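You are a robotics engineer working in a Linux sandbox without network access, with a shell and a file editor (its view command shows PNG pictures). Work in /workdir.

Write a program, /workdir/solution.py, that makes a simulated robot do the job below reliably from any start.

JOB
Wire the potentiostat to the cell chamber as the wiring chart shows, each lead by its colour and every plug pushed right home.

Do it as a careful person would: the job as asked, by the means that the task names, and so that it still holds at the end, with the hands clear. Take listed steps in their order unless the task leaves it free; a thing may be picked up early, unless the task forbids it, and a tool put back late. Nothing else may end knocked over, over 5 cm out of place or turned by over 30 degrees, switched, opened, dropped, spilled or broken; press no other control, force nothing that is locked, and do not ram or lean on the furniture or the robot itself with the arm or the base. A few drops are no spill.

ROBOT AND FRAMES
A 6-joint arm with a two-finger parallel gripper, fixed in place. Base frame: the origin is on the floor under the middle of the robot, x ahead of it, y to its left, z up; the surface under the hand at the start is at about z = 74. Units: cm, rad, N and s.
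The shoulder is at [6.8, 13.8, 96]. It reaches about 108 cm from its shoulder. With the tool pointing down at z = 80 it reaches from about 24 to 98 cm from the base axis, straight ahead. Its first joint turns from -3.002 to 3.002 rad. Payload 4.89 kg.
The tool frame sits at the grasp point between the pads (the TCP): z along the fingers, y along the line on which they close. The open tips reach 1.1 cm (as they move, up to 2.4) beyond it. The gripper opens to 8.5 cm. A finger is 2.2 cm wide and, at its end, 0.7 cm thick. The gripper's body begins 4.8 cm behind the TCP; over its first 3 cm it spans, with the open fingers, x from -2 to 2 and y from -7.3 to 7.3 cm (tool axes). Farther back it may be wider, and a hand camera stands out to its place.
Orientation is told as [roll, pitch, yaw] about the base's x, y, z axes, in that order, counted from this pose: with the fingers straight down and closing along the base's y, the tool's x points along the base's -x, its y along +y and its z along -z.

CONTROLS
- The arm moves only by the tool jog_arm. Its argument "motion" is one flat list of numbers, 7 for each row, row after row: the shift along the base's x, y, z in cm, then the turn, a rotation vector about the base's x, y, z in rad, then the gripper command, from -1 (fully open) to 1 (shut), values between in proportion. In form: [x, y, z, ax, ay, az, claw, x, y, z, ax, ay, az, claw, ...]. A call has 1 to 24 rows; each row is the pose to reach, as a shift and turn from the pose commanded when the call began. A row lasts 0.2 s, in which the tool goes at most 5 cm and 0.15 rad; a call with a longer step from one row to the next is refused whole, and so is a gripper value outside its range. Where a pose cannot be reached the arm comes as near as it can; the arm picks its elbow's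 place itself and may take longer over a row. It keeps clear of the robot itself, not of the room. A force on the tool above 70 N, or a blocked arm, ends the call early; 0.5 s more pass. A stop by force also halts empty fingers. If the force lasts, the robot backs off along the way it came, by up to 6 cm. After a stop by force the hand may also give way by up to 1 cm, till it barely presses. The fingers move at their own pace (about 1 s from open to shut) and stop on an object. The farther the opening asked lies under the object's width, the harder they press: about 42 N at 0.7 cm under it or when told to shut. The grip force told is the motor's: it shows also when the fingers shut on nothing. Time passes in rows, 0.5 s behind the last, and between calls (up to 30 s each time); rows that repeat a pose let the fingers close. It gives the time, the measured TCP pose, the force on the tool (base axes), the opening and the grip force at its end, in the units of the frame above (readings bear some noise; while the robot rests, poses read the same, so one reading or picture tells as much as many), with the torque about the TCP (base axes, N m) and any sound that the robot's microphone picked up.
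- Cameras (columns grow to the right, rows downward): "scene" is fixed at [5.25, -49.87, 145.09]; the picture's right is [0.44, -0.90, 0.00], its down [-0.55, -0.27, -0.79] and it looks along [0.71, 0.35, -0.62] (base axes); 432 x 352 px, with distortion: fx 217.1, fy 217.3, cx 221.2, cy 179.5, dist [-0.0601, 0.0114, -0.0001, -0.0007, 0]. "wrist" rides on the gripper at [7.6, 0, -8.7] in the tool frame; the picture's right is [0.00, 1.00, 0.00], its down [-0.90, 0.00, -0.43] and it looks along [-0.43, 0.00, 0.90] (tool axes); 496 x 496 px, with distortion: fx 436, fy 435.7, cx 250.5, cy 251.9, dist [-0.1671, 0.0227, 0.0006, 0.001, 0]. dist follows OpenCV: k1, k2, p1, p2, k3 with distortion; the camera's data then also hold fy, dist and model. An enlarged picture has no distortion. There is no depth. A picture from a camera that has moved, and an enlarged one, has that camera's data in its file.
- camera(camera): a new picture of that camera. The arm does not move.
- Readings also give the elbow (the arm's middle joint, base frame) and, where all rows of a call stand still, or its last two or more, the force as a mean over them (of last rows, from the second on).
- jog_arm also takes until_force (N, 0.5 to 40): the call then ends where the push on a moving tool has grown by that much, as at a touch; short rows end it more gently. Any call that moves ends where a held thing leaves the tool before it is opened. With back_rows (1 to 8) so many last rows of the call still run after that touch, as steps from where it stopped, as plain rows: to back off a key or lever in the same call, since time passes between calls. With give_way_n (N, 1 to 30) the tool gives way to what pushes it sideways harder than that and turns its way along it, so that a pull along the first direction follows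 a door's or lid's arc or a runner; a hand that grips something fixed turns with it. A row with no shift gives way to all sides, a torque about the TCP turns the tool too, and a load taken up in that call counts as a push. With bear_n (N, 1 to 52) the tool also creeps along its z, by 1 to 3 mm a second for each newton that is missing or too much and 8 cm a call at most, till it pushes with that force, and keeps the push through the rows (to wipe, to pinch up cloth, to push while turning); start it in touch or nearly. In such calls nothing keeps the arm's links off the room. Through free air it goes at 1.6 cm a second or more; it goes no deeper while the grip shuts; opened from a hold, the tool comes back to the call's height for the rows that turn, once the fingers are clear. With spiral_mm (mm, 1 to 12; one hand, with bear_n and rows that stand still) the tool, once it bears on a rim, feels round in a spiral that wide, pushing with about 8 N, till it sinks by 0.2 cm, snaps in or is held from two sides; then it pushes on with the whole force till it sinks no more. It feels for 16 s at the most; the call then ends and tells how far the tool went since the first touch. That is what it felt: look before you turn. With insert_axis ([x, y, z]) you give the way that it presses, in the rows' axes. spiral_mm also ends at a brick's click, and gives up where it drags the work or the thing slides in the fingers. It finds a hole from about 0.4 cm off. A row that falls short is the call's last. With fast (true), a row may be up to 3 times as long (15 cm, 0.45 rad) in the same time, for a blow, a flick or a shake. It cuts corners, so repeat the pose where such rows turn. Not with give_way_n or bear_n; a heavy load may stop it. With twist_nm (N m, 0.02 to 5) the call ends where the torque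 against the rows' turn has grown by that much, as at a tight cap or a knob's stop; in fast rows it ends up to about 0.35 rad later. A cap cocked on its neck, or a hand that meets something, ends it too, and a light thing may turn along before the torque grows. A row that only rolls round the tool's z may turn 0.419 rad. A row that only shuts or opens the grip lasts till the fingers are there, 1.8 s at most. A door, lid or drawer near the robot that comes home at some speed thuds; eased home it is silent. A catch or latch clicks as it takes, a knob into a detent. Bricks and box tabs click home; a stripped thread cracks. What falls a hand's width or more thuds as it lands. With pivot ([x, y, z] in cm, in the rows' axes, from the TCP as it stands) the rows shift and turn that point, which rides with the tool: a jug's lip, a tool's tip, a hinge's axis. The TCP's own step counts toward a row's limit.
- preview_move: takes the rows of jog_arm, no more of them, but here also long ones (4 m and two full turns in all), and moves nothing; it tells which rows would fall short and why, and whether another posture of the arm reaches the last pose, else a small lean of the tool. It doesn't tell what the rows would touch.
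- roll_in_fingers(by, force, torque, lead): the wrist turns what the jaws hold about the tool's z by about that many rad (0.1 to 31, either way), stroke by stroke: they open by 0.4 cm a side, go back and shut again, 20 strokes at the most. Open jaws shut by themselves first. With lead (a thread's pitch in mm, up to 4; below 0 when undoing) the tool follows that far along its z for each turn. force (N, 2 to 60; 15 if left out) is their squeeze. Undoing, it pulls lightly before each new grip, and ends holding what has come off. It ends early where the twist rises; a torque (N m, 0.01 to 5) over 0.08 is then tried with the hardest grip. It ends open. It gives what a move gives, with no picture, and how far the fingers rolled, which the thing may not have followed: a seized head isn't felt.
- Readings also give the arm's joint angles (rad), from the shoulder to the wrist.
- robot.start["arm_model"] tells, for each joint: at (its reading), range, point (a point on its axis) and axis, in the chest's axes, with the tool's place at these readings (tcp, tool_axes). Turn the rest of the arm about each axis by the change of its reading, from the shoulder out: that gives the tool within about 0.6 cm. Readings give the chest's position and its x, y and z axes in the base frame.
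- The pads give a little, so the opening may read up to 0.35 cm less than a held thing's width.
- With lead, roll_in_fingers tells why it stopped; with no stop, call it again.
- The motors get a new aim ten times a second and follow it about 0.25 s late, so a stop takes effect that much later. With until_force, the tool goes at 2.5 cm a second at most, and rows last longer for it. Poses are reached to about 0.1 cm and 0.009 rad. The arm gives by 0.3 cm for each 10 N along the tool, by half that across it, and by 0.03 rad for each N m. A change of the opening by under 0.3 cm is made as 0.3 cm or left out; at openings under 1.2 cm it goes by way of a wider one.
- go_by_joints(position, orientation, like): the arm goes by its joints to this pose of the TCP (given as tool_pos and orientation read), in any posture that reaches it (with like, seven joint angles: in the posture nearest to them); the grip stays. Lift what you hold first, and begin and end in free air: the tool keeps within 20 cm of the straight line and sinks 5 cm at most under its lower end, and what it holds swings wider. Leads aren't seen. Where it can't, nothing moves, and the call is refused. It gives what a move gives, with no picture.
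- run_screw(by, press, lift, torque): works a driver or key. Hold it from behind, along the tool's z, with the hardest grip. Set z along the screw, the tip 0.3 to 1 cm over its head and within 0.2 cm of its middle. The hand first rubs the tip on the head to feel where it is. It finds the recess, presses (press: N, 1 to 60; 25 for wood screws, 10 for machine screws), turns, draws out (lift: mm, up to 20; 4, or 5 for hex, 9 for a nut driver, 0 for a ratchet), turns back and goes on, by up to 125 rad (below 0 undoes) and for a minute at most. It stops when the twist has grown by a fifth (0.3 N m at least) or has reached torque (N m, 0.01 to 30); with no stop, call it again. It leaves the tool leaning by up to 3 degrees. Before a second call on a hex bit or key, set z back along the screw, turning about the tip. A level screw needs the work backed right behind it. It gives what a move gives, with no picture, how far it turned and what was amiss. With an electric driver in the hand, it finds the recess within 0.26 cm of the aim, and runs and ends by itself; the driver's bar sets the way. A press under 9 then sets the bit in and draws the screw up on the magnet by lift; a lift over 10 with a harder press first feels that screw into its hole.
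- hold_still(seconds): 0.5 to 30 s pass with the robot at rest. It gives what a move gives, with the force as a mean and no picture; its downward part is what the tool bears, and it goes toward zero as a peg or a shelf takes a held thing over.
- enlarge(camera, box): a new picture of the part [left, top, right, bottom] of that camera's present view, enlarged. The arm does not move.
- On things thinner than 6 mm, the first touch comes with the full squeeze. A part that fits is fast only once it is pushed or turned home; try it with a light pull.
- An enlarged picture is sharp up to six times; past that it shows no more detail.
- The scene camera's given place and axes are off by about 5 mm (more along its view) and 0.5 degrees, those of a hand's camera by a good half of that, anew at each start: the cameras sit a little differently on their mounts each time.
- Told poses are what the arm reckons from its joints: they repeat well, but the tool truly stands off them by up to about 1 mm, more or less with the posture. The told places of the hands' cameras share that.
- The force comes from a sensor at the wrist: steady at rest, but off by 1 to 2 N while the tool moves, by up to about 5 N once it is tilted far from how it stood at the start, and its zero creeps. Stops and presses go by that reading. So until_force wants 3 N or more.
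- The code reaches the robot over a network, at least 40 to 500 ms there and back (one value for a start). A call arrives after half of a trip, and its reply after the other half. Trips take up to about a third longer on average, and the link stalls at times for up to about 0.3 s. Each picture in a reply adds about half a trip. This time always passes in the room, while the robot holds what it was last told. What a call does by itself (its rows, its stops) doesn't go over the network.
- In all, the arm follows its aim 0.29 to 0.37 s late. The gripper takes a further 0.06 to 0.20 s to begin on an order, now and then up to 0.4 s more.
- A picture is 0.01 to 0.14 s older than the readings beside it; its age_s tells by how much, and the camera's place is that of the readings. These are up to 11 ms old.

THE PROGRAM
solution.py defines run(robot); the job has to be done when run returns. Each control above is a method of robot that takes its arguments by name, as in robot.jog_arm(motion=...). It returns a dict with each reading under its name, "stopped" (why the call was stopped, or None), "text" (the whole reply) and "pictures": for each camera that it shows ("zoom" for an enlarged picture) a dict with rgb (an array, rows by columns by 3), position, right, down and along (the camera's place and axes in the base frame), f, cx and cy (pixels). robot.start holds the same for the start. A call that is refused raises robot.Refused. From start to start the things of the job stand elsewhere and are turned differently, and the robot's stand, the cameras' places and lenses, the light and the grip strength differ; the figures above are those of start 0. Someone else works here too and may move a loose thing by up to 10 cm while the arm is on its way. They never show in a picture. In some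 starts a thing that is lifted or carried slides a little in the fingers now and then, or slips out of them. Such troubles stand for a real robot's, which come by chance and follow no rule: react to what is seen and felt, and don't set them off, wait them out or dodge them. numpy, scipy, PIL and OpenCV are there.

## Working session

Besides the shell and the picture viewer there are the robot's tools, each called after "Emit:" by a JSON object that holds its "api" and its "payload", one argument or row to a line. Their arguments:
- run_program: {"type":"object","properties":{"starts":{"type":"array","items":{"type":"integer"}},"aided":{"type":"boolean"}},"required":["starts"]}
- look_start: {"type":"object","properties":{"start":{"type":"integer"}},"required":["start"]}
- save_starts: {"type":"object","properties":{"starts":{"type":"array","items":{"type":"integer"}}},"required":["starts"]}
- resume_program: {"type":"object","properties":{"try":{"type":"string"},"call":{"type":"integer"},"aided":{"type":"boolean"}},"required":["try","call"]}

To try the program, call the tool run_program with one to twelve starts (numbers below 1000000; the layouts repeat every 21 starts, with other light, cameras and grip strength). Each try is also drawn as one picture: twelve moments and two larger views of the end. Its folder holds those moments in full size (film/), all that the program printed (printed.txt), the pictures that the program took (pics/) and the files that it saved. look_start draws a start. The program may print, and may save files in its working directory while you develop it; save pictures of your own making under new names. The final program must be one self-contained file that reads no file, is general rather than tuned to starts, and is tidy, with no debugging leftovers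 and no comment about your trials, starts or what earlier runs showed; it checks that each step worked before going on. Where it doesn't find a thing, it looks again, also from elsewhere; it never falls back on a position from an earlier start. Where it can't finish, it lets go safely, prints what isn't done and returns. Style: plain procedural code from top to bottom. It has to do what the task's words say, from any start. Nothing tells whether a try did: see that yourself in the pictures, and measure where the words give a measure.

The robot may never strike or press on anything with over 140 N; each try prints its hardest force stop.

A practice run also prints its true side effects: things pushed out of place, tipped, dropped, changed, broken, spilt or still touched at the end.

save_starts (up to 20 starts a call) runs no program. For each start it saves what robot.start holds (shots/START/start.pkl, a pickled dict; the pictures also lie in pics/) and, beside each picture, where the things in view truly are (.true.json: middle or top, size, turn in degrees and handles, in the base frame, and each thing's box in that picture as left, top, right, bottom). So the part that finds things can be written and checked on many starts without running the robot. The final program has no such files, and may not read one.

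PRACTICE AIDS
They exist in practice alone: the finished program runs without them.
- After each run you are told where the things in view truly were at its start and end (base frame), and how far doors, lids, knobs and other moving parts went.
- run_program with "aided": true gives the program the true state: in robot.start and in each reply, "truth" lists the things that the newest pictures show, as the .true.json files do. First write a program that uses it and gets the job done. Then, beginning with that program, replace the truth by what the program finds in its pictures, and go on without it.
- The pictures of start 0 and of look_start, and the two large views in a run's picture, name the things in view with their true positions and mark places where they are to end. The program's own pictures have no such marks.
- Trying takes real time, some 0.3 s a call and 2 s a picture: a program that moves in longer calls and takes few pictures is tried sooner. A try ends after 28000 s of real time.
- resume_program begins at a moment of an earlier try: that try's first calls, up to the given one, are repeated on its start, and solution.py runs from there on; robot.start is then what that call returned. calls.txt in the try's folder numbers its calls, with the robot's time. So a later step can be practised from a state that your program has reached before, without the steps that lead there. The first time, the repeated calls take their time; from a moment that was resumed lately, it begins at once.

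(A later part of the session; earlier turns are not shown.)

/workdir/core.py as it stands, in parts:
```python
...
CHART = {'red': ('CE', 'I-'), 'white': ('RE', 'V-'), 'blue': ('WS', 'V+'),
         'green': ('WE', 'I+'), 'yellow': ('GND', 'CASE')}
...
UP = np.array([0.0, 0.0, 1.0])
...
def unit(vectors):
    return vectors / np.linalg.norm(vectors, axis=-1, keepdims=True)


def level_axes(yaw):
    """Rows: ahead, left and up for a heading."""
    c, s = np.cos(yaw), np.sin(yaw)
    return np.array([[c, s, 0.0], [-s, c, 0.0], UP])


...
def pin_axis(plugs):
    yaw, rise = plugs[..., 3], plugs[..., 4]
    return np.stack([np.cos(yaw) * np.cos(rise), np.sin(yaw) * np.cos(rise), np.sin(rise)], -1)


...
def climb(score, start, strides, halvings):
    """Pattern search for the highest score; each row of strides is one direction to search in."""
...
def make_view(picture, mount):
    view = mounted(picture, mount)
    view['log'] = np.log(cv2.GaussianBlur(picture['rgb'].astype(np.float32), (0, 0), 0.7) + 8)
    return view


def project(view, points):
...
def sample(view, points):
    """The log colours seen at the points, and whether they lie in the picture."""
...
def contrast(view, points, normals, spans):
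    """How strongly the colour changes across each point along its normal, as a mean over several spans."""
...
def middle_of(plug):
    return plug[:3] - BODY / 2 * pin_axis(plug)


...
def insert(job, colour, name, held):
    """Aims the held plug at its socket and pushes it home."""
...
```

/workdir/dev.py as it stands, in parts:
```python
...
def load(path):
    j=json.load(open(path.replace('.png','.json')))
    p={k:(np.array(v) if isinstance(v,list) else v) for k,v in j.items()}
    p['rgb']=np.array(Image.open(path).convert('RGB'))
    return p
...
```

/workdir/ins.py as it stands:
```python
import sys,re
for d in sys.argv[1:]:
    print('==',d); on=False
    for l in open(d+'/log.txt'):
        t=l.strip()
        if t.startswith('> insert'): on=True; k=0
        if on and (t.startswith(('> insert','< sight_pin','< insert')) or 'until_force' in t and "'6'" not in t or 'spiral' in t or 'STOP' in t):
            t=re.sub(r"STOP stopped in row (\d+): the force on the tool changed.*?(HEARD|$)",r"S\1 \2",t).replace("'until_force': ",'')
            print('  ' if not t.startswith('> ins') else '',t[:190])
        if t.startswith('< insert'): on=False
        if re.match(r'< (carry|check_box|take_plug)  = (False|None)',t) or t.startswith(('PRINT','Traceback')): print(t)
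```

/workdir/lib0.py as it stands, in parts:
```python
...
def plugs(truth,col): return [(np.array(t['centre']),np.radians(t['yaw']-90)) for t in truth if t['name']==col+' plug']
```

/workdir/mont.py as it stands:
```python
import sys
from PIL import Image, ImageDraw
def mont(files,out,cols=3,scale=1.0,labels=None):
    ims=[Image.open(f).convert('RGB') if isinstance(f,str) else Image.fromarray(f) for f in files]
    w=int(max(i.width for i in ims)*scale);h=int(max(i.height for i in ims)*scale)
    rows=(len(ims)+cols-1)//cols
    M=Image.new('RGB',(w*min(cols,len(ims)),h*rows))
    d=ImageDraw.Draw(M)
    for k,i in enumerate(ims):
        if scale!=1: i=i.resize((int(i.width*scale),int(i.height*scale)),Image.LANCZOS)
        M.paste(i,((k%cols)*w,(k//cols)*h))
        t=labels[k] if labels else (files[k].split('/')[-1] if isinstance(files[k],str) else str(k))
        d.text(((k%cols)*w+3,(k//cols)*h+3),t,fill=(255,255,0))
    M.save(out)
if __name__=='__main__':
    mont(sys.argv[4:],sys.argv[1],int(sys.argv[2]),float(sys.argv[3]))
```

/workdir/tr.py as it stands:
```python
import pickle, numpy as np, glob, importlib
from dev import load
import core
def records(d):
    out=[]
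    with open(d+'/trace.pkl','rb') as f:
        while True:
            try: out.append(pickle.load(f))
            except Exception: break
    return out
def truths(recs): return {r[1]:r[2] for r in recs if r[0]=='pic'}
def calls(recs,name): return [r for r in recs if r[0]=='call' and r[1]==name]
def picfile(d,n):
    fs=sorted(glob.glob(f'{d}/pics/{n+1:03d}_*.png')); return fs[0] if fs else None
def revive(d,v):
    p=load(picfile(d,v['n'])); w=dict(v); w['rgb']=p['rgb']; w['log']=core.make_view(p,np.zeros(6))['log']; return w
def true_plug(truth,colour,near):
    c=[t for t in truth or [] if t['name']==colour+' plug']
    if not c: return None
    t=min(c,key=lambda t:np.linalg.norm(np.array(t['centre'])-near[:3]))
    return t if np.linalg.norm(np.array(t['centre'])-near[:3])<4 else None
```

```bash
cd /workdir && python3 - <<'E'
s=open('tr.py').read()
s=s.replace("""def picfile(d,n):
    fs=sorted(glob.glob(f'{d}/pics/{n+1:03d}_*.png')); return fs[0] if fs else None""","""import functools
@functools.lru_cache(None)
def picmap(d):
    fs=[f for f in glob.glob(f'{d}/pics/*.png') if int(f.split('/')[-1].split('_')[0])>0]
    fs.sort(key=lambda f:int(f.split('/')[-1].split('_')[0]))
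    ns=[r[1] for r in records(d) if r[0]=='pic']
    return dict(zip(ns,fs[len(fs)-len(ns):])) if len(fs)>=len(ns) else dict(zip(ns,fs))
def picfile(d,n): return picmap(d).get(n)""")
open('tr.py','w').write(s)
from tr import *
from mont import mont
d='runs/010_start14'
print(len(picmap(d)),len(glob.glob(d+'/pics/*.png')),len(truths(records(d))))
ns=[62,66,115,119,171,175,226,230]
mont([picfile(d,n) for n in ns],'tmp/a.png',4,0.8,[str(n) for n in ns])
E
```

```text
80 82 80
```

View /workdir/tmp/a.png

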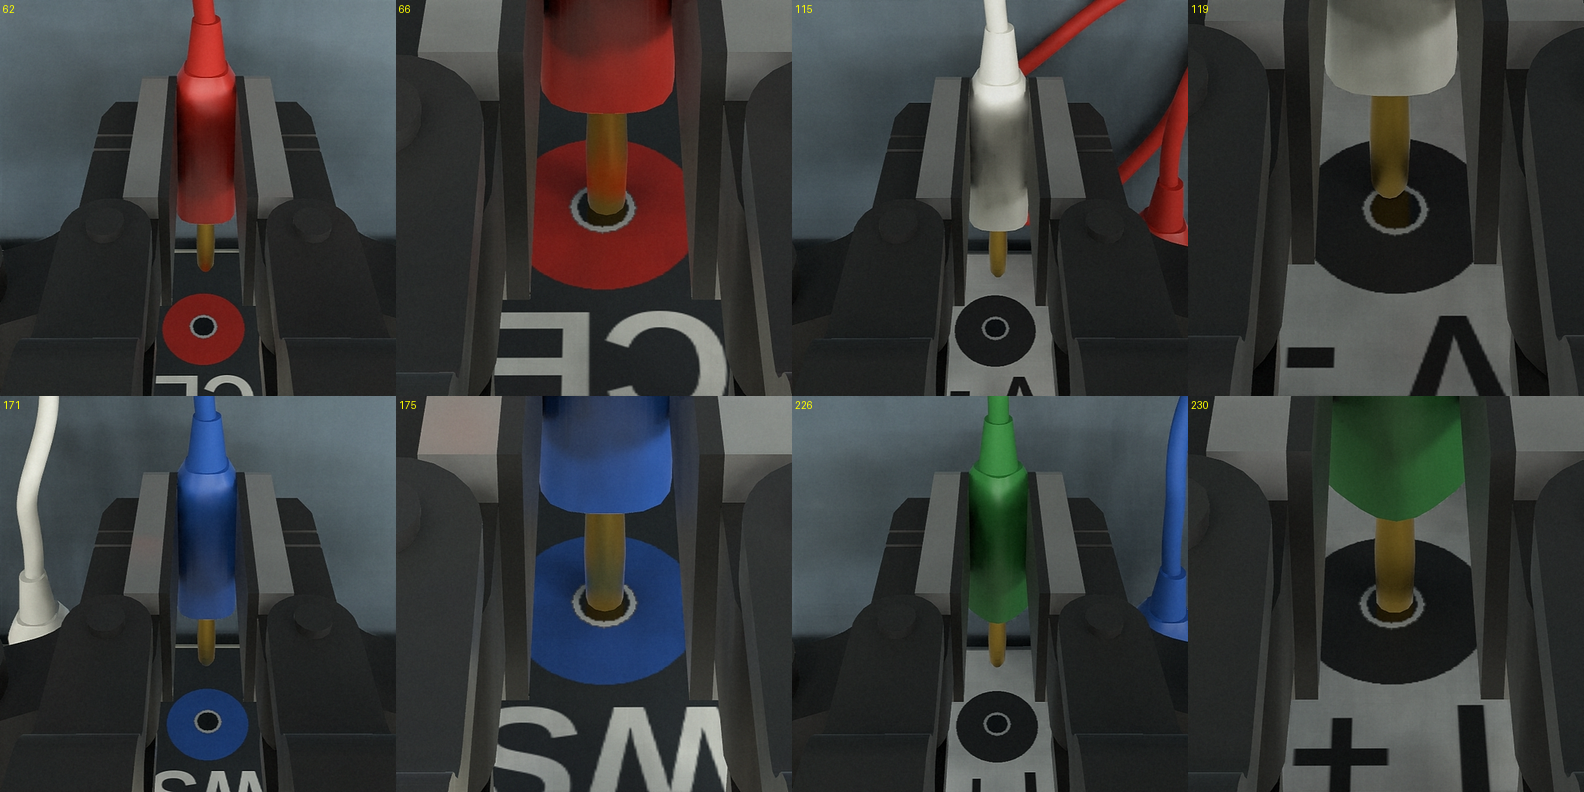

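```bash
cd /workdir && grep -h "follow_box" runs/010_start*/log.txt | sed 's/.*= //' | awk '{print $NF}' | tr -d ']' | tr '\n' ' '; echo; grep -n "check_box  = False" -B4 runs/010_start6/log.txt | cut -c1-200; python3 ins.py runs/010_start0 runs/010_start3 | grep -B7 "= False" | cut -c1-170; python3 - <<'E'
from tr import *
from mont import mont
fs=[];ls=[]
for s in (0,3,6,14):
    d=f'runs/010_start{s}'; R=records(d)
    n=calls(R,'check_box')[-1][3]; fs.append(picfile(d,n)); ls.append(f'{s} {n}')
for s in (0,3,6,14):
    d=f'runs/010_start{s}'; n=sorted(picmap(d))[-2 if s in(0,3) else -3]; fs.append(picfile(d,n)); ls.append(f'{s} {n}')
fs[5]=picfile('runs/010_start3',271)
mont(fs,'tmp/a.png',4,0.8,ls)
E
```

```text
0.725 0.968 0.941 0.817 0.964 0.891 0.779 0.822 0.884 0.772 0.964 0.931 0.946 0.859 0.963 0.882 0.815 0.844 0.868 0.782 0.962 0.931 0.902 0.857 0.970 0.907 0.812 0.832 0.910 0.737 0.970 0.795 0.803 0.880 0.905 0.775 0.550 
512-  < carry  = True
513-  > check_box [chamber]
514-    #231 camera wrist 
515-    < follow_box [view#231, array(1330,), [58.249, -1.527, -0.079]] = [[58.274, -1.577, -0.075], 0.550]
516:  < check_box  = False
   < insert  = True
 > insert [white, potentiostat, [1.902, 0.0, -2.025, 0.0, 0.0]]
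   < sight_pin  = [[1.871, 0.022, -2.1, -0.005, 0.03], [67.451, 16.32, 77.0]]
   #98 t189 24 {'9'} [63.84, 16.01, 79.16] [0.002, 0.019, 0.082] F[-0.8, -0.6, 0.3] w1.23 S9 
   #100 t194 3 {'bear_n': '10', 'spiral_mm': '5', 'insert_axis': '[0.997, 0.083, 0.000]'} [64.94, 16.08, 79.3] [0.004, 0.035, 0.093] F[-1.5, -0.6, 0.8] w1.23 STOP stopped
   #101 t196 14 {'16'} [64.96, 16.08, 79.32] [0.002, 0.044, 0.092] F[-0.8, -0.4, 0.3] w1.23 S7 
   #102 t198 17 {'24'} [65.14, 16.11, 79.26] [0.004, 0.042, 0.092] F[2.8, -0.2, -2.0] w1.23 S10 
   < insert  = False
--
   #251 t546 14 {'24'} [67.87, -9.55, 79.01] [-0.003, 0.04, 0.026] F[-20.9, -1.3, 3.0] w1.23 HEARD snap
   < insert  = True
 > insert [yellow, potentiostat, [1.996, 0.0, -1.89, 0.0, 0.045]]
   < sight_pin  = [[2.134, -0.024, -1.911, 0.005, 0.215], [72.314, 13.92, 77.0]]
   #274 t591 24 {'9'} [69.07, 14.01, 78.68] [-0.003, 0.094, -0.005] F[-6.7, 2.3, -0.1] w1.23 S15 
   #275 t596 20 {'16'} [70.68, 13.84, 78.69] [-0.004, 0.092, -0.007] F[-14.3, -2.5, -0.9] w1.23
   #276 t598 7 {'24'} [71.3, 13.8, 78.65] [-0.007, 0.092, -0.01] F[-14.9, -3.1, -0.1] w1.23
   < insert  = False
```

View /workdir/tmp/a.png

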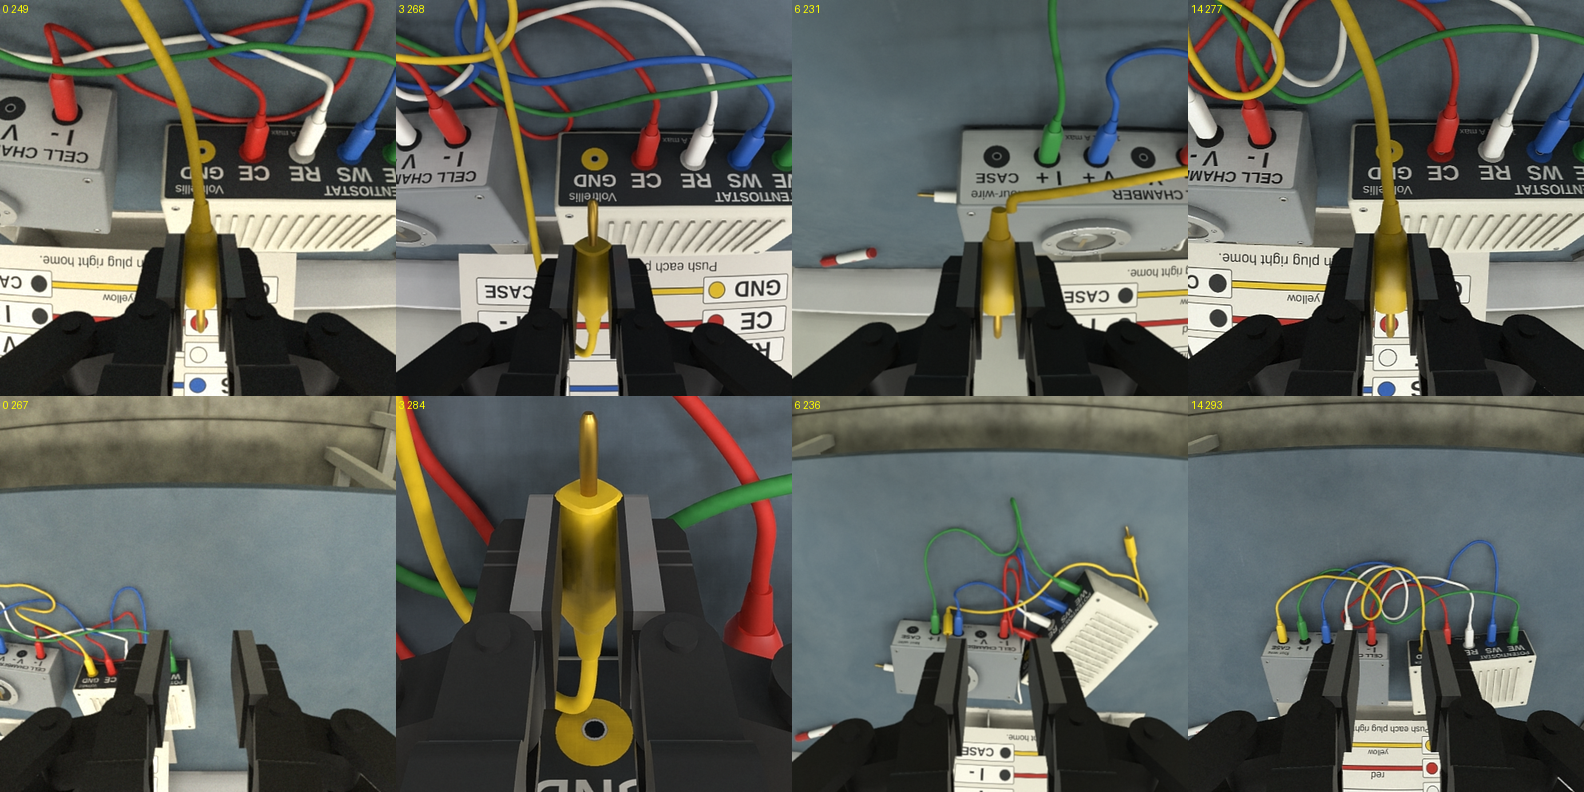

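```bash
cd /workdir && grep -n "wire_lead \[yellow" runs/010_start6/log.txt; awk '/> wire_lead \[yellow/{on=1} on' runs/010_start6/log.txt | cut -c1-200 | head -48; echo ------; awk '/> find_plugs \[yellow, 1/{on=1} on' runs/010_start3/log.txt | cut -c1-260 | head -22; python3 - <<'E'
from tr import *
from mont import mont
d='runs/010_start6'; ns=[n for n in sorted(picmap(d)) if 'wrist' in picfile(d,n) and n>70][:12]
mont([picfile(d,n) for n in ns],'tmp/a.png',4,0.8,[str(n) for n in ns])
E
```

```text
477:> wire_lead [yellow]
> wire_lead [yellow]
  > find_plugs [yellow, 2]
    #213 t527 14  [47.72, 51.36, 106.62] [0.003, 0.103, 0.004] F[-0.6, -0.3, 0.4] w8.51
    #214 camera wrist 
    < plugs_near [view#214, yellow, [55.797, 51.422, 74.6], 28] = [plan, [[1.000, [54.098, 50.682, 74.6, -2.773, 0.0]], [1.000, [52.448, 54.682, 74.6, -2.743, 0.0]]]]
    #215 enlarge wrist [178, 179, 317, 318]
    < plugs_near [view#215, yellow, [55.497, 51.222, 74.6], 6] = [plan, [[1.000, [54.098, 50.682, 74.6, -2.773, 0.0]], [1.000, [52.218, 54.674, 74.6, -2.773, 0.0]]]]
  < find_plugs  = [[[54.098, 50.682, 74.6, -2.773, 0.0], plan], [[52.218, 54.674, 74.6, -2.773, 0.0], plan]]
  < room_for_hand [[55.963, 51.402, 76.6, 0.0, 0.0, 3.51]] = 14.026
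  < clutter [plan, [54.098, 50.682, 74.6, -2.773, 0.0]] = 0.000
  < room_for_hand [[54.084, 55.394, 76.6, 0.0, 0.0, 3.51]] = 18.339
  < clutter [plan, [52.218, 54.674, 74.6, -2.773, 0.0]] = 0.000
  < best_plug [[[[54.098, 50.682, 74.6, -2.773, 0.0], plan], [[52.218, 54.674, 74.6, -2.773, 0.0], plan]]] = [52.218, 54.674, 74.6, -2.773, 0.0]
  > take_plug [yellow, [52.218, 54.674, 74.6, -2.773, 0.0]]
    #216 t534 20  [53.9, 50.94, 91.89] [0.0, 0.019, 2.698] F[-0.6, -0.3, 0.2] w2.64
    #217 t537 6  [55.84, 50.73, 87.55] [0.0, 0.005, -2.768] F[-0.9, 0.8, 0.7] w2.64
    #218 enlarge wrist [55, 113, 258, 316]
    #219 t539 2  [54.11, 55.35, 86.48] [0.002, -0.003, -2.78] F[-0.7, 0.1, 0.8] w2.64
    #220 enlarge wrist [140, 113, 357, 329]
    < plugs_near [view#220, yellow, [53.617, 55.214, 74.6], 6] = [plan, [[1.000, [54.038, 50.466, 74.6, -2.773, 0.0]], [1.000, [52.638, 54.666, 74.6, -2.743, 0.0]]]]
    < fit_plug [[view#218, view#220], [52.638, 54.666, 74.6, -2.743, 0.0], 0.003] = [[52.571, 54.718, 74.771, -2.763, 0.005], 0.872]
    < room_for_hand [[54.429, 55.457, 76.761, 0.0, 0.0, 3.52]] = 18.310
    < clutter [plan, [52.571, 54.718, 74.771, -2.763, 0.005]] = 0.000
    #221 t541 1  [54.48, 55.48, 85.0] [-0.002, 0.005, -2.763] F[-0.1, 0.2, 1.3] w2.64
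    #222 t545 17 {'until_force': '8'} [54.42, 55.45, 76.8] [0.0, -0.001, -2.761] F[-0.5, 0.5, 0.7] w2.64
    #223 t547 1  [54.42, 55.45, 76.8] [0.0, -0.004, -2.763] F[-0.8, 0.3, 0.7] w1.23
  < take_plug  = [1.989, 0.0, -2.029, 0.0, 0.005]
  > carry [yellow, chamber]
    #224 t549 2 {'until_force': '12'} [54.4, 55.45, 78.81] [0.0, -0.002, -2.763] F[-0.3, -0.4, -0.1] w1.23
    #225 t553 6 {'until_force': '12'} [54.37, 55.45, 86.43] [0.0, -0.004, -2.761] F[-0.7, 0.9, 0.3] w1.23
    #226 t557 5 {'until_force': '12'} [47.92, 55.46, 86.53] [0.0, -0.004, -2.761] F[0.1, 0.3, 0.2] w1.23
    #227 t570 20 {'until_force': '12'} [48.04, 26.05, 87.53] [-0.001, -0.005, 1.846] F[1.8, 2.7, -1.0] w1.23
    #228 t583 20 {'until_force': '12'} [47.94, -3.3, 88.44] [0.005, 0.0, 0.167] F[0.4, 9.9, -1.1] w1.23
    #229 t586 4 {'until_force': '12'} [48.02, -7.91, 88.65] [0.002, 0.001, -0.079] F[0.5, 10.7, -1.2] w1.23
    #230 t588 6 {'until_force': '12'} [48.09, -8.04, 88.71] [-0.002, -0.697, -0.077] F[0.8, 5.7, -1.2] w1.23
  < carry  = True
  > check_box [chamber]
    #231 camera wrist 
    < follow_box [view#231, array(1330,), [58.249, -1.527, -0.079]] = [[58.274, -1.577, -0.075], 0.550]
  < check_box  = False
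  > let_go []
    #232 t591 1  [48.1, -7.96, 88.62] [0.005, -0.696, -0.082] F[1.2, -0.3, 0.6] w2.32
  < let_go  = None
< wire_lead  = None
PRINT [('blue', 'chamber'), ('blue', 'potentiostat'), ('green', 'chamber'), ('green', 'potentiostat'), ('red', 'chamber')]
> overview [32, -0.150]
  #233 t594 7  [32.03, -20.22, 112.11] [-0.012, -0.154, 0.003] F[-0.4, 0.5, 0.2] w2.32
  #234 camera wrist 
------
  > find_plugs [yellow, 1]
    #254 t553 11  [51.69, 28.02, 107.1] [-0.004, 0.097, 0.002] F[0.3, -0.3, 0.1] w8.51
    #255 camera wrist 
    < plugs_near [view#255, yellow, [59.796, 28.087, 75.123], 28] = [plan, [[1.000, [58.116, 31.087, 74.6, 1.62, 0.0]], [0.741, [61.101, 3.106, 74.6, -1.303, 0.0]], [0.703, [58.417, 7.588, 74.6, -1.573, 0.0]], [0.661, [58.059, 16.989, 74.6, -1.603, 0.0]], [0.6
    #256 enlarge wrist [197, 165, 336, 303]
    < plugs_near [view#256, yellow, [58.189, 29.589, 74.6], 6] = [plan, [[0.960, [58.436, 27.546, 74.6, -1.473, 0.0]]]]
  < find_plugs  = [[[58.436, 27.546, 74.6, -1.473, 0.0], plan]]
  < room_for_hand [[58.241, 29.537, 76.6, 0.0, 0.0, -1.473]] = 7.208
  < clutter [plan, [58.436, 27.546, 74.6, -1.473, 0.0]] = 0.000
  < best_plug [[[[58.436, 27.546, 74.6, -1.473, 0.0], plan]]] = [58.436, 27.546, 74.6, -1.473, 0.0]
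  > take_plug [yellow, [58.436, 27.546, 74.6, -1.473, 0.0]]
    #257 t556 11  [63.26, 30.03, 87.51] [0.0, 0.0, -1.48] F[-0.6, 0.2, 0.5] w2.56
    #258 enlarge wrist [54, 114, 257, 317]
    #259 t558 2  [58.3, 29.58, 86.48] [0.004, 0.0, -1.471] F[0.3, 0.4, 0.4] w2.56
    #260 enlarge wrist [140, 114, 356, 331]
    < plugs_near [view#260, yellow, [58.289, 29.039, 74.6], 6] = [plan, [[0.968, [58.465, 27.698, 74.6, -1.473, 0.0]]]]
    < fit_plug [[view#258, view#260], [58.465, 27.698, 74.6, -1.473, 0.0], 0.003] = [[58.37, 27.905, 74.83, -1.543, 0.045], 0.590]
    < room_for_hand [[58.314, 29.903, 76.74, 0.0, 0.0, -1.543]] = 7.202
    < clutter [plan, [58.37, 27.905, 74.83, -1.543, 0.045]] = 0.000
    #261 t559 1  [58.24, 29.88, 85.06] [0.002, -0.002, -1.543] F[-0.1, -0.3, 0.3] w2.56
    #262 t564 17 {'until_force': '8'} [58.29, 29.9, 76.72] [-0.003, 0.007, -1.543] F[0.1, 0.0, 0.5] w2.56
    #263 t565 1  [58.29, 29.9, 76.72] [-0.003, 0.007, -1.543] F[0.1, 0.3, 0.6] w1.23
```

View /workdir/tmp/a.png

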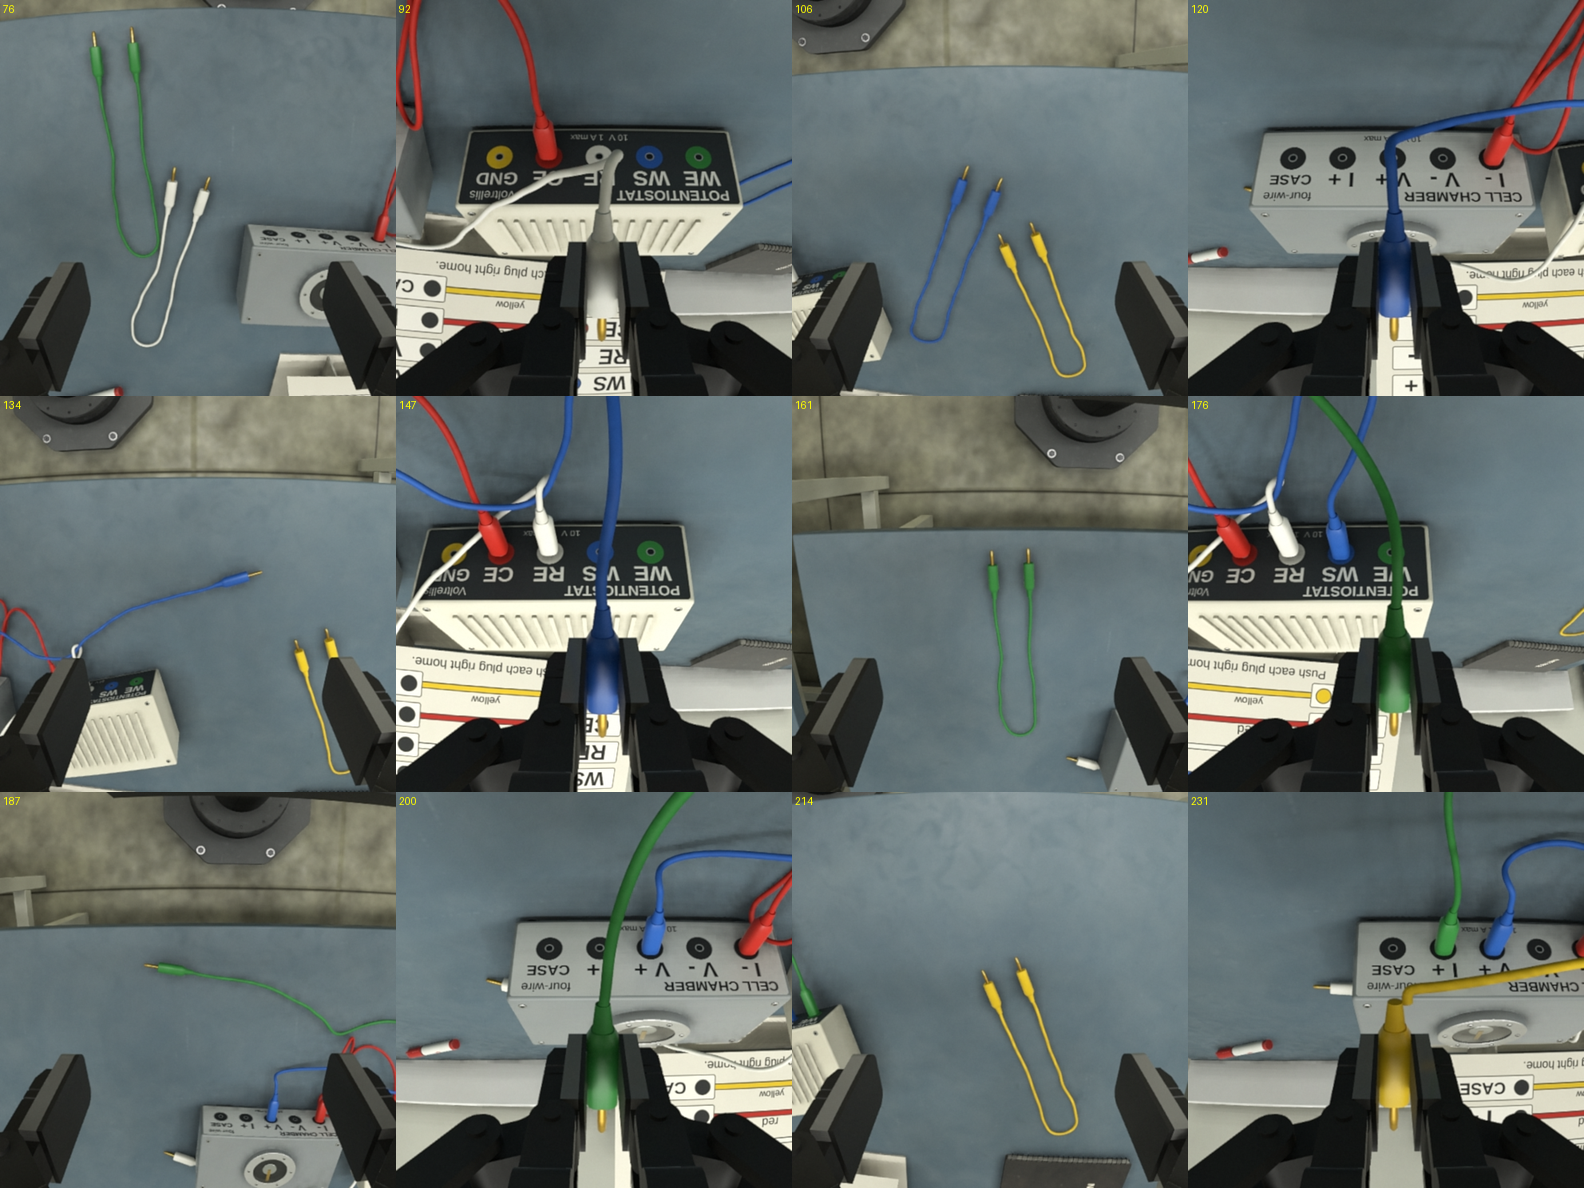

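```bash
cd /workdir && ls runs/010_start6/film; python3 - <<'E'
from tr import *
from PIL import Image
from mont import mont
import glob
d='runs/010_start6'
a=np.array(Image.open(picfile(d,236)).crop((230,110,480,360)).resize((750,750),Image.LANCZOS))
b=np.array(Image.open(picfile(d,238)).crop((40,110,290,360)).resize((750,750),Image.LANCZOS))
mont([a,b],'tmp/a.png',2,1)
E
```

```text
00_0s.png
01_26s.png
02_55s.png
03_85s.png
04_113s.png
05_146s.png
06_198s.png
07_250s.png
08_319s.png
09_398s.png
10_501s.png
11_604s.png
```

View /workdir/tmp/a.png

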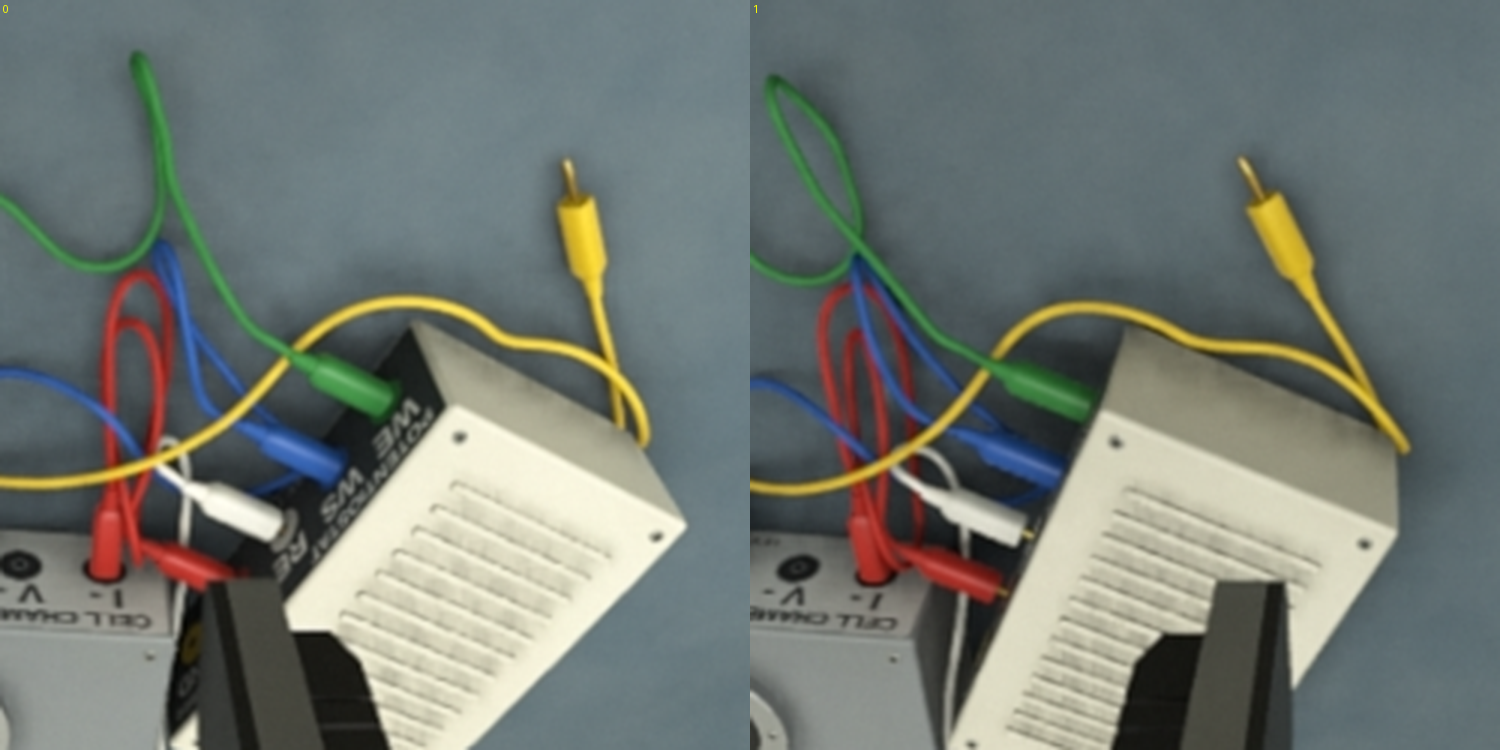

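```bash
cd /workdir && cat > tmp/shape.py <<'E'
import sys; sys.path.insert(0,'/workdir')
from tr import *
from core import *
from mont import mont
import cv2
data=[]
for d in sorted(glob.glob('runs/010_start*')):
    R=records(d); T=truths(R)
    for r in calls(R,'sight_pin'):
        colour=r[4][1]; f=[c for c in calls(R,'fit_plug') if c[3]==r[3]][-1]; p=f[5][0]
        t=true_plug(T[r[3]],colour,p)
        if t is None or f[5][1]<0.67: continue
        v=revive(d,f[4][0][0]); v.pop('log')
        data.append(dict(d=d,n=r[3],colour=colour,view=v,prior=f[4][1],fit=p,truth=t))
pickle.dump(data,open('tmp/inhand.pkl','wb'))
ims=[]
for e in data[::2]:
    v=e['view']; p=e['fit'].copy(); a=pin_axis(p); tip=p[:3]+1.8*a
    z=e['truth']['centre'][2]+0.0
    tip=v['at']+(tip-v['at'])*(z-v['at'][2])/(tip-v['at'])[2]
    ax=level_axes(p[3]); 
    S,Tt=np.meshgrid(np.arange(2.2,-5.2,-0.0125),np.arange(-0.9,0.9,0.0125),indexing='ij')
    P=tip+(S-1.8)[...,None]*ax[0]+Tt[...,None]*ax[1]
    uv=project(v,P).astype(np.float32); im=cv2.remap(v['rgb'],uv[...,0],uv[...,1],cv2.INTER_CUBIC)
    for s in (1.8,0,-3,-3.5,-4.5): im[int(round((2.2-s)/0.0125)),:25]=(0,255,255)
    ims.append(im)
mont(ims,'tmp/a.png',10,1,[f"{e['truth']['centre'][2]}" for e in data[::2]])
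E
python3 tmp/shape.py
```

```text
(no output)
```

View /workdir/tmp/a.png

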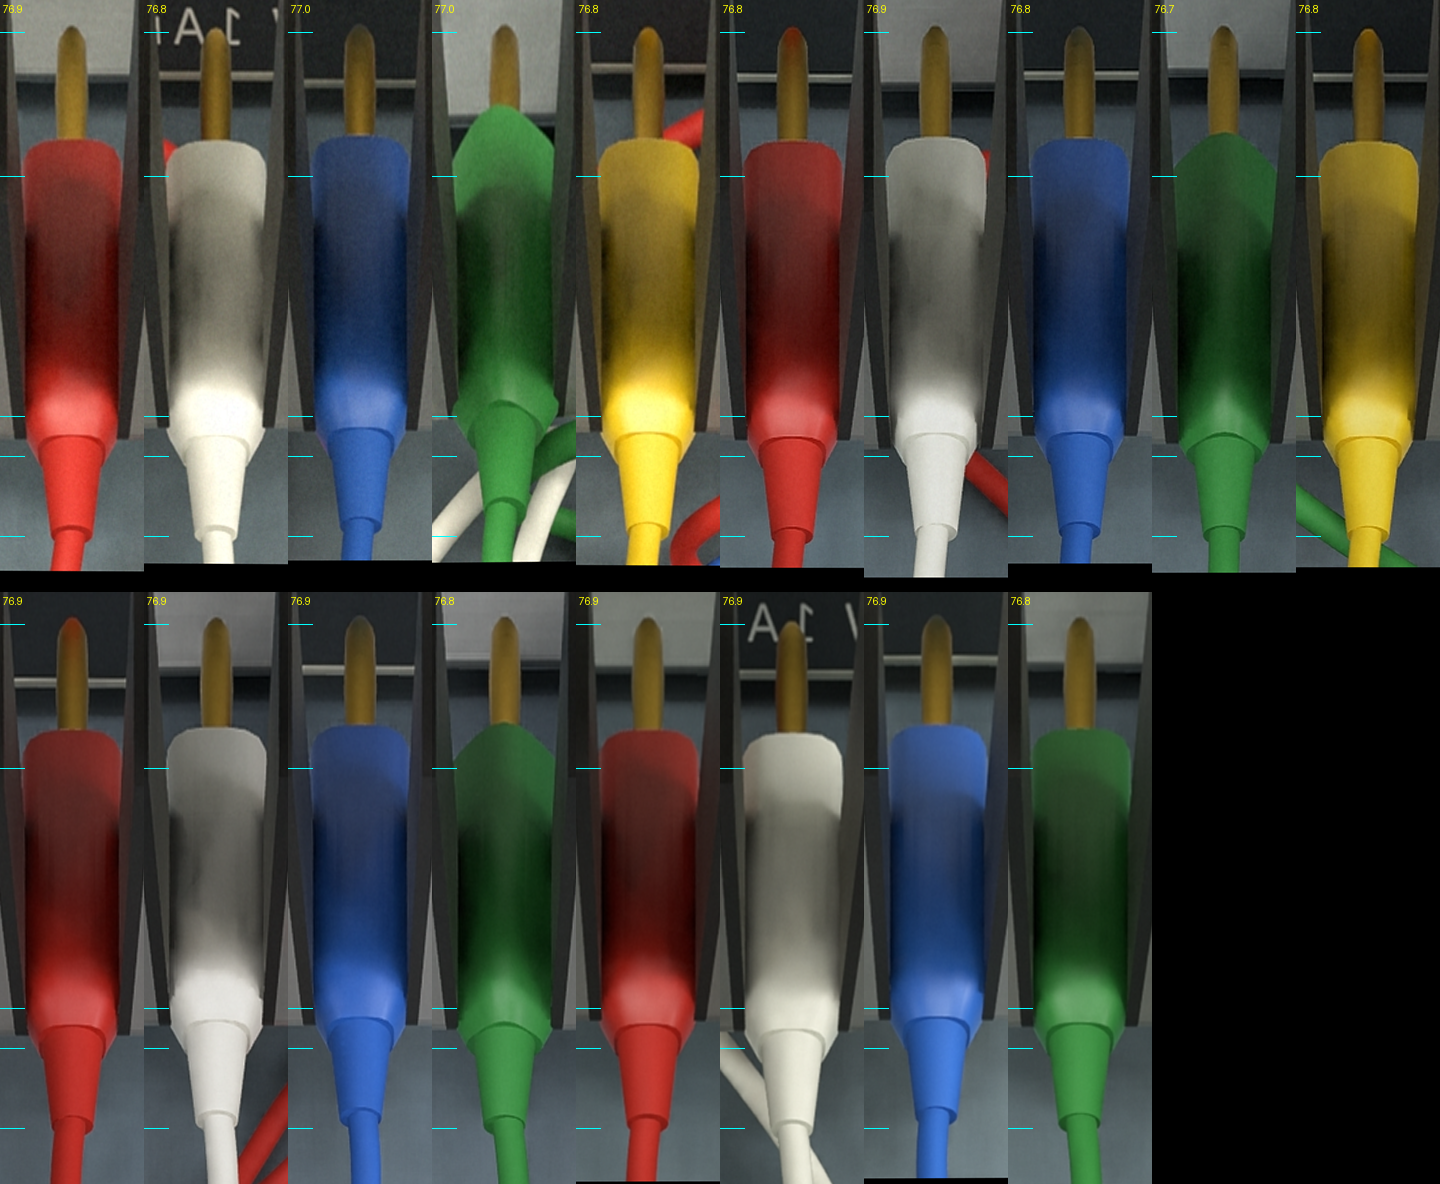

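```bash
cd /workdir && cat > tmp/shape2.py <<'E'
import sys; sys.path.insert(0,'/workdir')
from tr import *
from core import *
data=pickle.load(open('tmp/inhand.pkl','rb'))
for e in data:
    v=e['view']; v['log']=make_view(v,np.zeros(6))['log']; e['lin']=dict(v,log=cv2.GaussianBlur(v['rgb'].astype(np.float32),(0,0),0.7)/100)
half=np.array([[0.7,0.18,0,1,0],[1.0,0.185,0,1,0],[1.3,0.18,0,1,0.1],[1.55,0.155,0,0.95,0.3],[1.72,0.10,0.03,0.7,0.7],[1.8,0.03,0.05,0.2,1],
 [0,0.3,0.55,0.2,2.5],[0,0.42,0.5,0.8,2.3],[-0.3,0.6,0,2.5,0],[-1.1,0.6,0,2.5,0],[-1.9,0.6,0,2.5,0],[-2.7,0.6,0,2.5,0],
 [-3.2,0.55,0,0.9,-0.45],[-3.4,0.46,0,0.85,-0.5],[-3.7,0.34,0,1,-0.1],[-4.0,0.31,0,1,-0.1],[-4.3,0.28,0,1,-0.1],[-4.55,0.235,0,0.3,-0.95]])
def geom(view,plugs,half):
    axis = pin_axis(plugs)[:, None]; front = plugs[:, None, :3]
    ray = unit(front - 1.3 * axis - view['at']); side = unit(np.cross(axis, ray)); ahead = np.cross(ray, side)
    rim = np.cross(side, axis) * -np.sign((axis * ray).sum(-1, keepdims=True))
    shape = np.concatenate([half, half * [1, -1, 1, -1, 1]])
    return front + shape[:, :1] * axis + shape[:, 1:2] * side + shape[:, 2:3] * rim, shape[:, 3:4] * side + shape[:, 4:] * ahead, (axis*ahead).sum(-1)[:,0]
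def om(view,plugs,half):
    P,N,_=geom(view,plugs,half); pixel=np.linalg.norm(plugs[0,:3]-view['at'])/view['f']
    return contrast(view,P,N,(1.5*pixel,max(0.06,2.2*pixel),0.15)).mean(-1)
def truepose(e):
    p=e['fit'].copy(); v=e['view']; tool=v['tool']; rise=np.arcsin(-tool[2,0])
    mid=p[:3]-0.8*pin_axis(p); z=e['truth']['centre'][2]; mid=v['at']+(mid-v['at'])*(z-v['at'][2])/(mid-v['at'])[2]
    p[4]=rise; p[:3]=mid+0.8*pin_axis(p); return p
flat=[e for e in data if e['truth']['tilt']==90 and np.diff(e['truth']['foot_top_z'])[0]<1.45]
print(len(data),len(flat))
for it in range(3):
    offs=[]
    for e in flat:
        p=truepose(e); ax=level_axes(p[3])
        p,_=climb(lambda q:om(e['view'],q,half),p,[[*ax[0]*.08,0,0],[*ax[1]*.05,0,0],[*ax[1]*.03,.02,0]],4)
        P,N,k=geom(e['view'],p[None],half); N=unit(N[0]); t=np.arange(-0.1,0.101,0.005)
        a,_=sample(e['lin'],P[0][:,None]+(t+0.015)[:,None]*N[:,None]); b,_=sample(e['lin'],P[0][:,None]+(t-0.015)[:,None]*N[:,None])
        offs.append(t[np.argmax(np.linalg.norm(a-b,axis=-1),1)].reshape(2,-1).mean(0))
    o=np.median(offs,0); print(o.round(3), np.std(offs,0).round(2) if it==2 else '')
    n=unit(half[:,3:]); half[:,1]+=o*n[:,0]; half[:,0]+=o*n[:,1]/k[0]
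print(half.round(3).tolist())
for stiff in (0.0,0.001,0.003):
    err=[]
    for e in data:
        p0=e['prior'].copy(); p0[2]-=0.08; tp=truepose(e); p0[4]=tp[4]
        ax=level_axes(p0[3]); ray=unit(middle_of(p0)-e['view']['at'])
        sc=lambda q: om(e['view'],q,half)-stiff*np.log1p(((q-p0)[:,[2,4]]/[0.1,0.02])**2).sum(-1)
        p,m=climb(sc,p0,[[*ax[0]*.12,0,0],[*ax[1]*.12,0,0],[*ray*.2,0,0],[*ax[1]*.06,.04,0],[*UP*.06,0,.04]],4)
        err.append([(p[:3]+1.8*pin_axis(p))[2]-(tp[:3]+1.8*pin_axis(tp))[2],p[4]-tp[4],p0[2]-tp[2],m])
    err=np.array(err); print(stiff,err.mean(0).round(3),err.std(0).round(3),[ (c,err[[e['colour']==c for e in data]].mean(0)[:2].round(3).tolist()) for c in CHART])
E
python3 tmp/shape2.py
```

```text
35 31
[ 0.005  0.023  0.005  0.035  0.023  0.005 -0.057 -0.052  0.018 -0.015
 -0.01  -0.015  0.015  0.035  0.013  0.005  0.    -0.025] 
[ 0.     0.     0.     0.    -0.002 -0.005 -0.002 -0.005  0.     0.
 -0.002 -0.002  0.     0.     0.     0.     0.     0.003] 
[ 0.    -0.002  0.     0.    -0.002 -0.002 -0.005 -0.005  0.     0.
  0.     0.     0.     0.003  0.003  0.003  0.003  0.005] [0.01 0.   0.01 0.02 0.01 0.02 0.01 0.01 0.01 0.01 0.02 0.02 0.03 0.01
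 0.   0.   0.   0.01]
[[0.7, 0.185, 0.0, 1.0, 0.0], [1.0, 0.205, 0.0, 1.0, 0.0], [1.301, 0.185, 0.0, 1.0, 0.1], [1.564, 0.188, 0.0, 0.95, 0.3], [1.736, 0.112, 0.03, 0.7, 0.7], [1.797, 0.03, 0.05, 0.2, 1.0], [-0.083, 0.295, 0.55, 0.2, 2.5], [-0.076, 0.399, 0.5, 0.8, 2.3], [-0.3, 0.618, 0.0, 2.5, 0.0], [-1.1, 0.585, 0.0, 2.5, 0.0], [-1.9, 0.588, 0.0, 2.5, 0.0], [-2.7, 0.583, 0.0, 2.5, 0.0], [-3.209, 0.563, 0.0, 0.9, -0.45], [-3.424, 0.492, 0.0, 0.85, -0.5], [-3.702, 0.355, 0.0, 1.0, -0.1], [-4.001, 0.317, 0.0, 1.0, -0.1], [-4.3, 0.282, 0.0, 1.0, -0.1], [-4.529, 0.23, 0.0, 0.3, -0.95]]
0.0 [ 0.037 -0.025  0.015  0.804] [0.081 0.04  0.074 0.069] [('red', [0.033, -0.008]), ('white', [0.065, -0.013]), ('blue', [0.038, -0.029]), ('green', [0.045, -0.052]), ('yellow', [-0.003, -0.017])]
0.001 [ 0.017 -0.02   0.015  0.803] [0.08  0.039 0.074 0.069] [('red', [0.011, -0.004]), ('white', [0.061, -0.012]), ('blue', [0.017, -0.023]), ('green', [0.026, -0.047]), ('yellow', [-0.04, -0.01])]
0.003 [ 0.002 -0.016  0.015  0.802] [0.093 0.036 0.074 0.07 ] [('red', [0.008, -0.004]), ('white', [0.046, -0.008]), ('blue', [-0.005, -0.016]), ('green', [-0.002, -0.041]), ('yellow', [-0.046, -0.007])]
```

```bash
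cd /workdir && cat > tmp/shape3.py <<'E'
exec(open('tmp/shape2.py').read().split('flat=[')[0])
H=np.array([[0.7,0.19,0,1,0],[1.0,0.195,0,1,0],[1.3,0.19,0,1,0.05],[1.56,0.18,0,0.95,0.3],[1.73,0.11,0.03,0.7,0.7],[1.8,0.03,0.05,0.2,1],
 [-0.08,0.3,0.55,0.2,2.5],[-0.08,0.4,0.5,0.8,2.3],[-0.3,0.6,0,2.5,0],[-1.1,0.6,0,2.5,0],[-1.9,0.6,0,2.5,0],[-2.7,0.6,0,2.5,0],
 [-3.21,0.56,0,0.9,-0.45],[-3.42,0.49,0,0.85,-0.5],[-3.7,0.355,0,1,-0.1],[-4.0,0.317,0,1,-0.1],[-4.3,0.282,0,1,-0.1],[-4.53,0.23,0,0.3,-0.95]])
def run(name,half,kz,kr):
    err=[]
    for e in data:
        p0=e['prior'].copy(); p0[2]-=0.08; tp=truepose(e); p0[4]=tp[4]
        ax=level_axes(p0[3]); ray=unit(middle_of(p0)-e['view']['at'])
        sc=lambda q: om(e['view'],q,half)-kz*((q[:,2]-2*np.sin(q[:,4]-p0[4])-p0[2])/0.1)**2-kr*np.log1p(((q[:,4]-p0[4])/0.01)**2)
        p,m=climb(sc,p0,[[*ax[0]*.12,0,0],[*ax[1]*.12,0,0],[*ray*.2,0,0],[*ax[1]*.06,.04,0],[*UP*.06,0,.04]],4)
        err.append([(p[:3]+1.8*pin_axis(p))[2]-(tp[:3]+1.8*pin_axis(tp))[2],p[4]-tp[4],p0[2]-tp[2],m])
    err=np.array(err); print(name,kz,kr,err.mean(0).round(3),err.std(0).round(3),np.abs(err).max(0).round(2),[ (c,err[[e['colour']==c for e in data]].mean(0)[0].round(2).item()) for c in CHART])
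norim=np.delete(H,[6,7],0); nosides=np.delete(H,[6,7,8,9,10,11],0)
for n,h in (('all',H),('norim',norim),('nosides',nosides)):
    for kz,kr in ((0.001,0.005),(0.003,0.005),(0.003,0.01)): run(n,h,kz,kr)
E
python3 tmp/shape3.py
```

```text
all 0.001 0.005 [-0.016 -0.005  0.015  0.8  ] [0.09  0.012 0.074 0.074] [0.46 0.07 0.14 0.93] [('red', 0.01), ('white', 0.03), ('blue', -0.03), ('green', -0.04), ('yellow', -0.05)]
all 0.003 0.005 [-0.01  -0.005  0.015  0.799] [0.089 0.013 0.074 0.074] [0.44 0.08 0.14 0.93] [('red', 0.01), ('white', 0.03), ('blue', -0.03), ('green', -0.02), ('yellow', -0.05)]
all 0.003 0.01 [-0.012 -0.004  0.015  0.798] [0.091 0.012 0.074 0.076] [0.46 0.07 0.14 0.93] [('red', 0.01), ('white', 0.03), ('blue', -0.03), ('green', -0.02), ('yellow', -0.05)]
norim 0.001 0.005 [-0.028 -0.007  0.015  0.803] [0.123 0.027 0.074 0.071] [0.68 0.16 0.14 0.92] [('red', 0.01), ('white', 0.02), ('blue', -0.04), ('green', -0.07), ('yellow', -0.05)]
norim 0.003 0.005 [-0.012 -0.005  0.015  0.8  ] [0.082 0.01  0.074 0.076] [0.39 0.06 0.14 0.92] [('red', 0.01), ('white', 0.02), ('blue', -0.03), ('green', -0.02), ('yellow', -0.05)]
norim 0.003 0.01 [-0.01  -0.002  0.015  0.799] [0.07  0.002 0.074 0.08 ] [0.3  0.01 0.14 0.92] [('red', 0.01), ('white', 0.02), ('blue', -0.04), ('green', 0.0), ('yellow', -0.05)]
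nosides 0.001 0.005 [-0.034 -0.007  0.015  0.809] [0.138 0.025 0.074 0.061] [0.77 0.15 0.14 0.92] [('red', 0.0), ('white', 0.03), ('blue', -0.06), ('green', -0.08), ('yellow', -0.05)]
nosides 0.003 0.005 [-0.024 -0.008  0.015  0.809] [0.13  0.026 0.074 0.061] [0.72 0.16 0.14 0.92] [('red', 0.01), ('white', 0.03), ('blue', -0.05), ('green', -0.06), ('yellow', -0.05)]
nosides 0.003 0.01 [-0.021 -0.004  0.015  0.806] [0.089 0.012 0.074 0.069] [0.44 0.08 0.14 0.92] [('red', 0.01), ('white', 0.03), ('blue', -0.05), ('green', -0.03), ('yellow', -0.05)]
```

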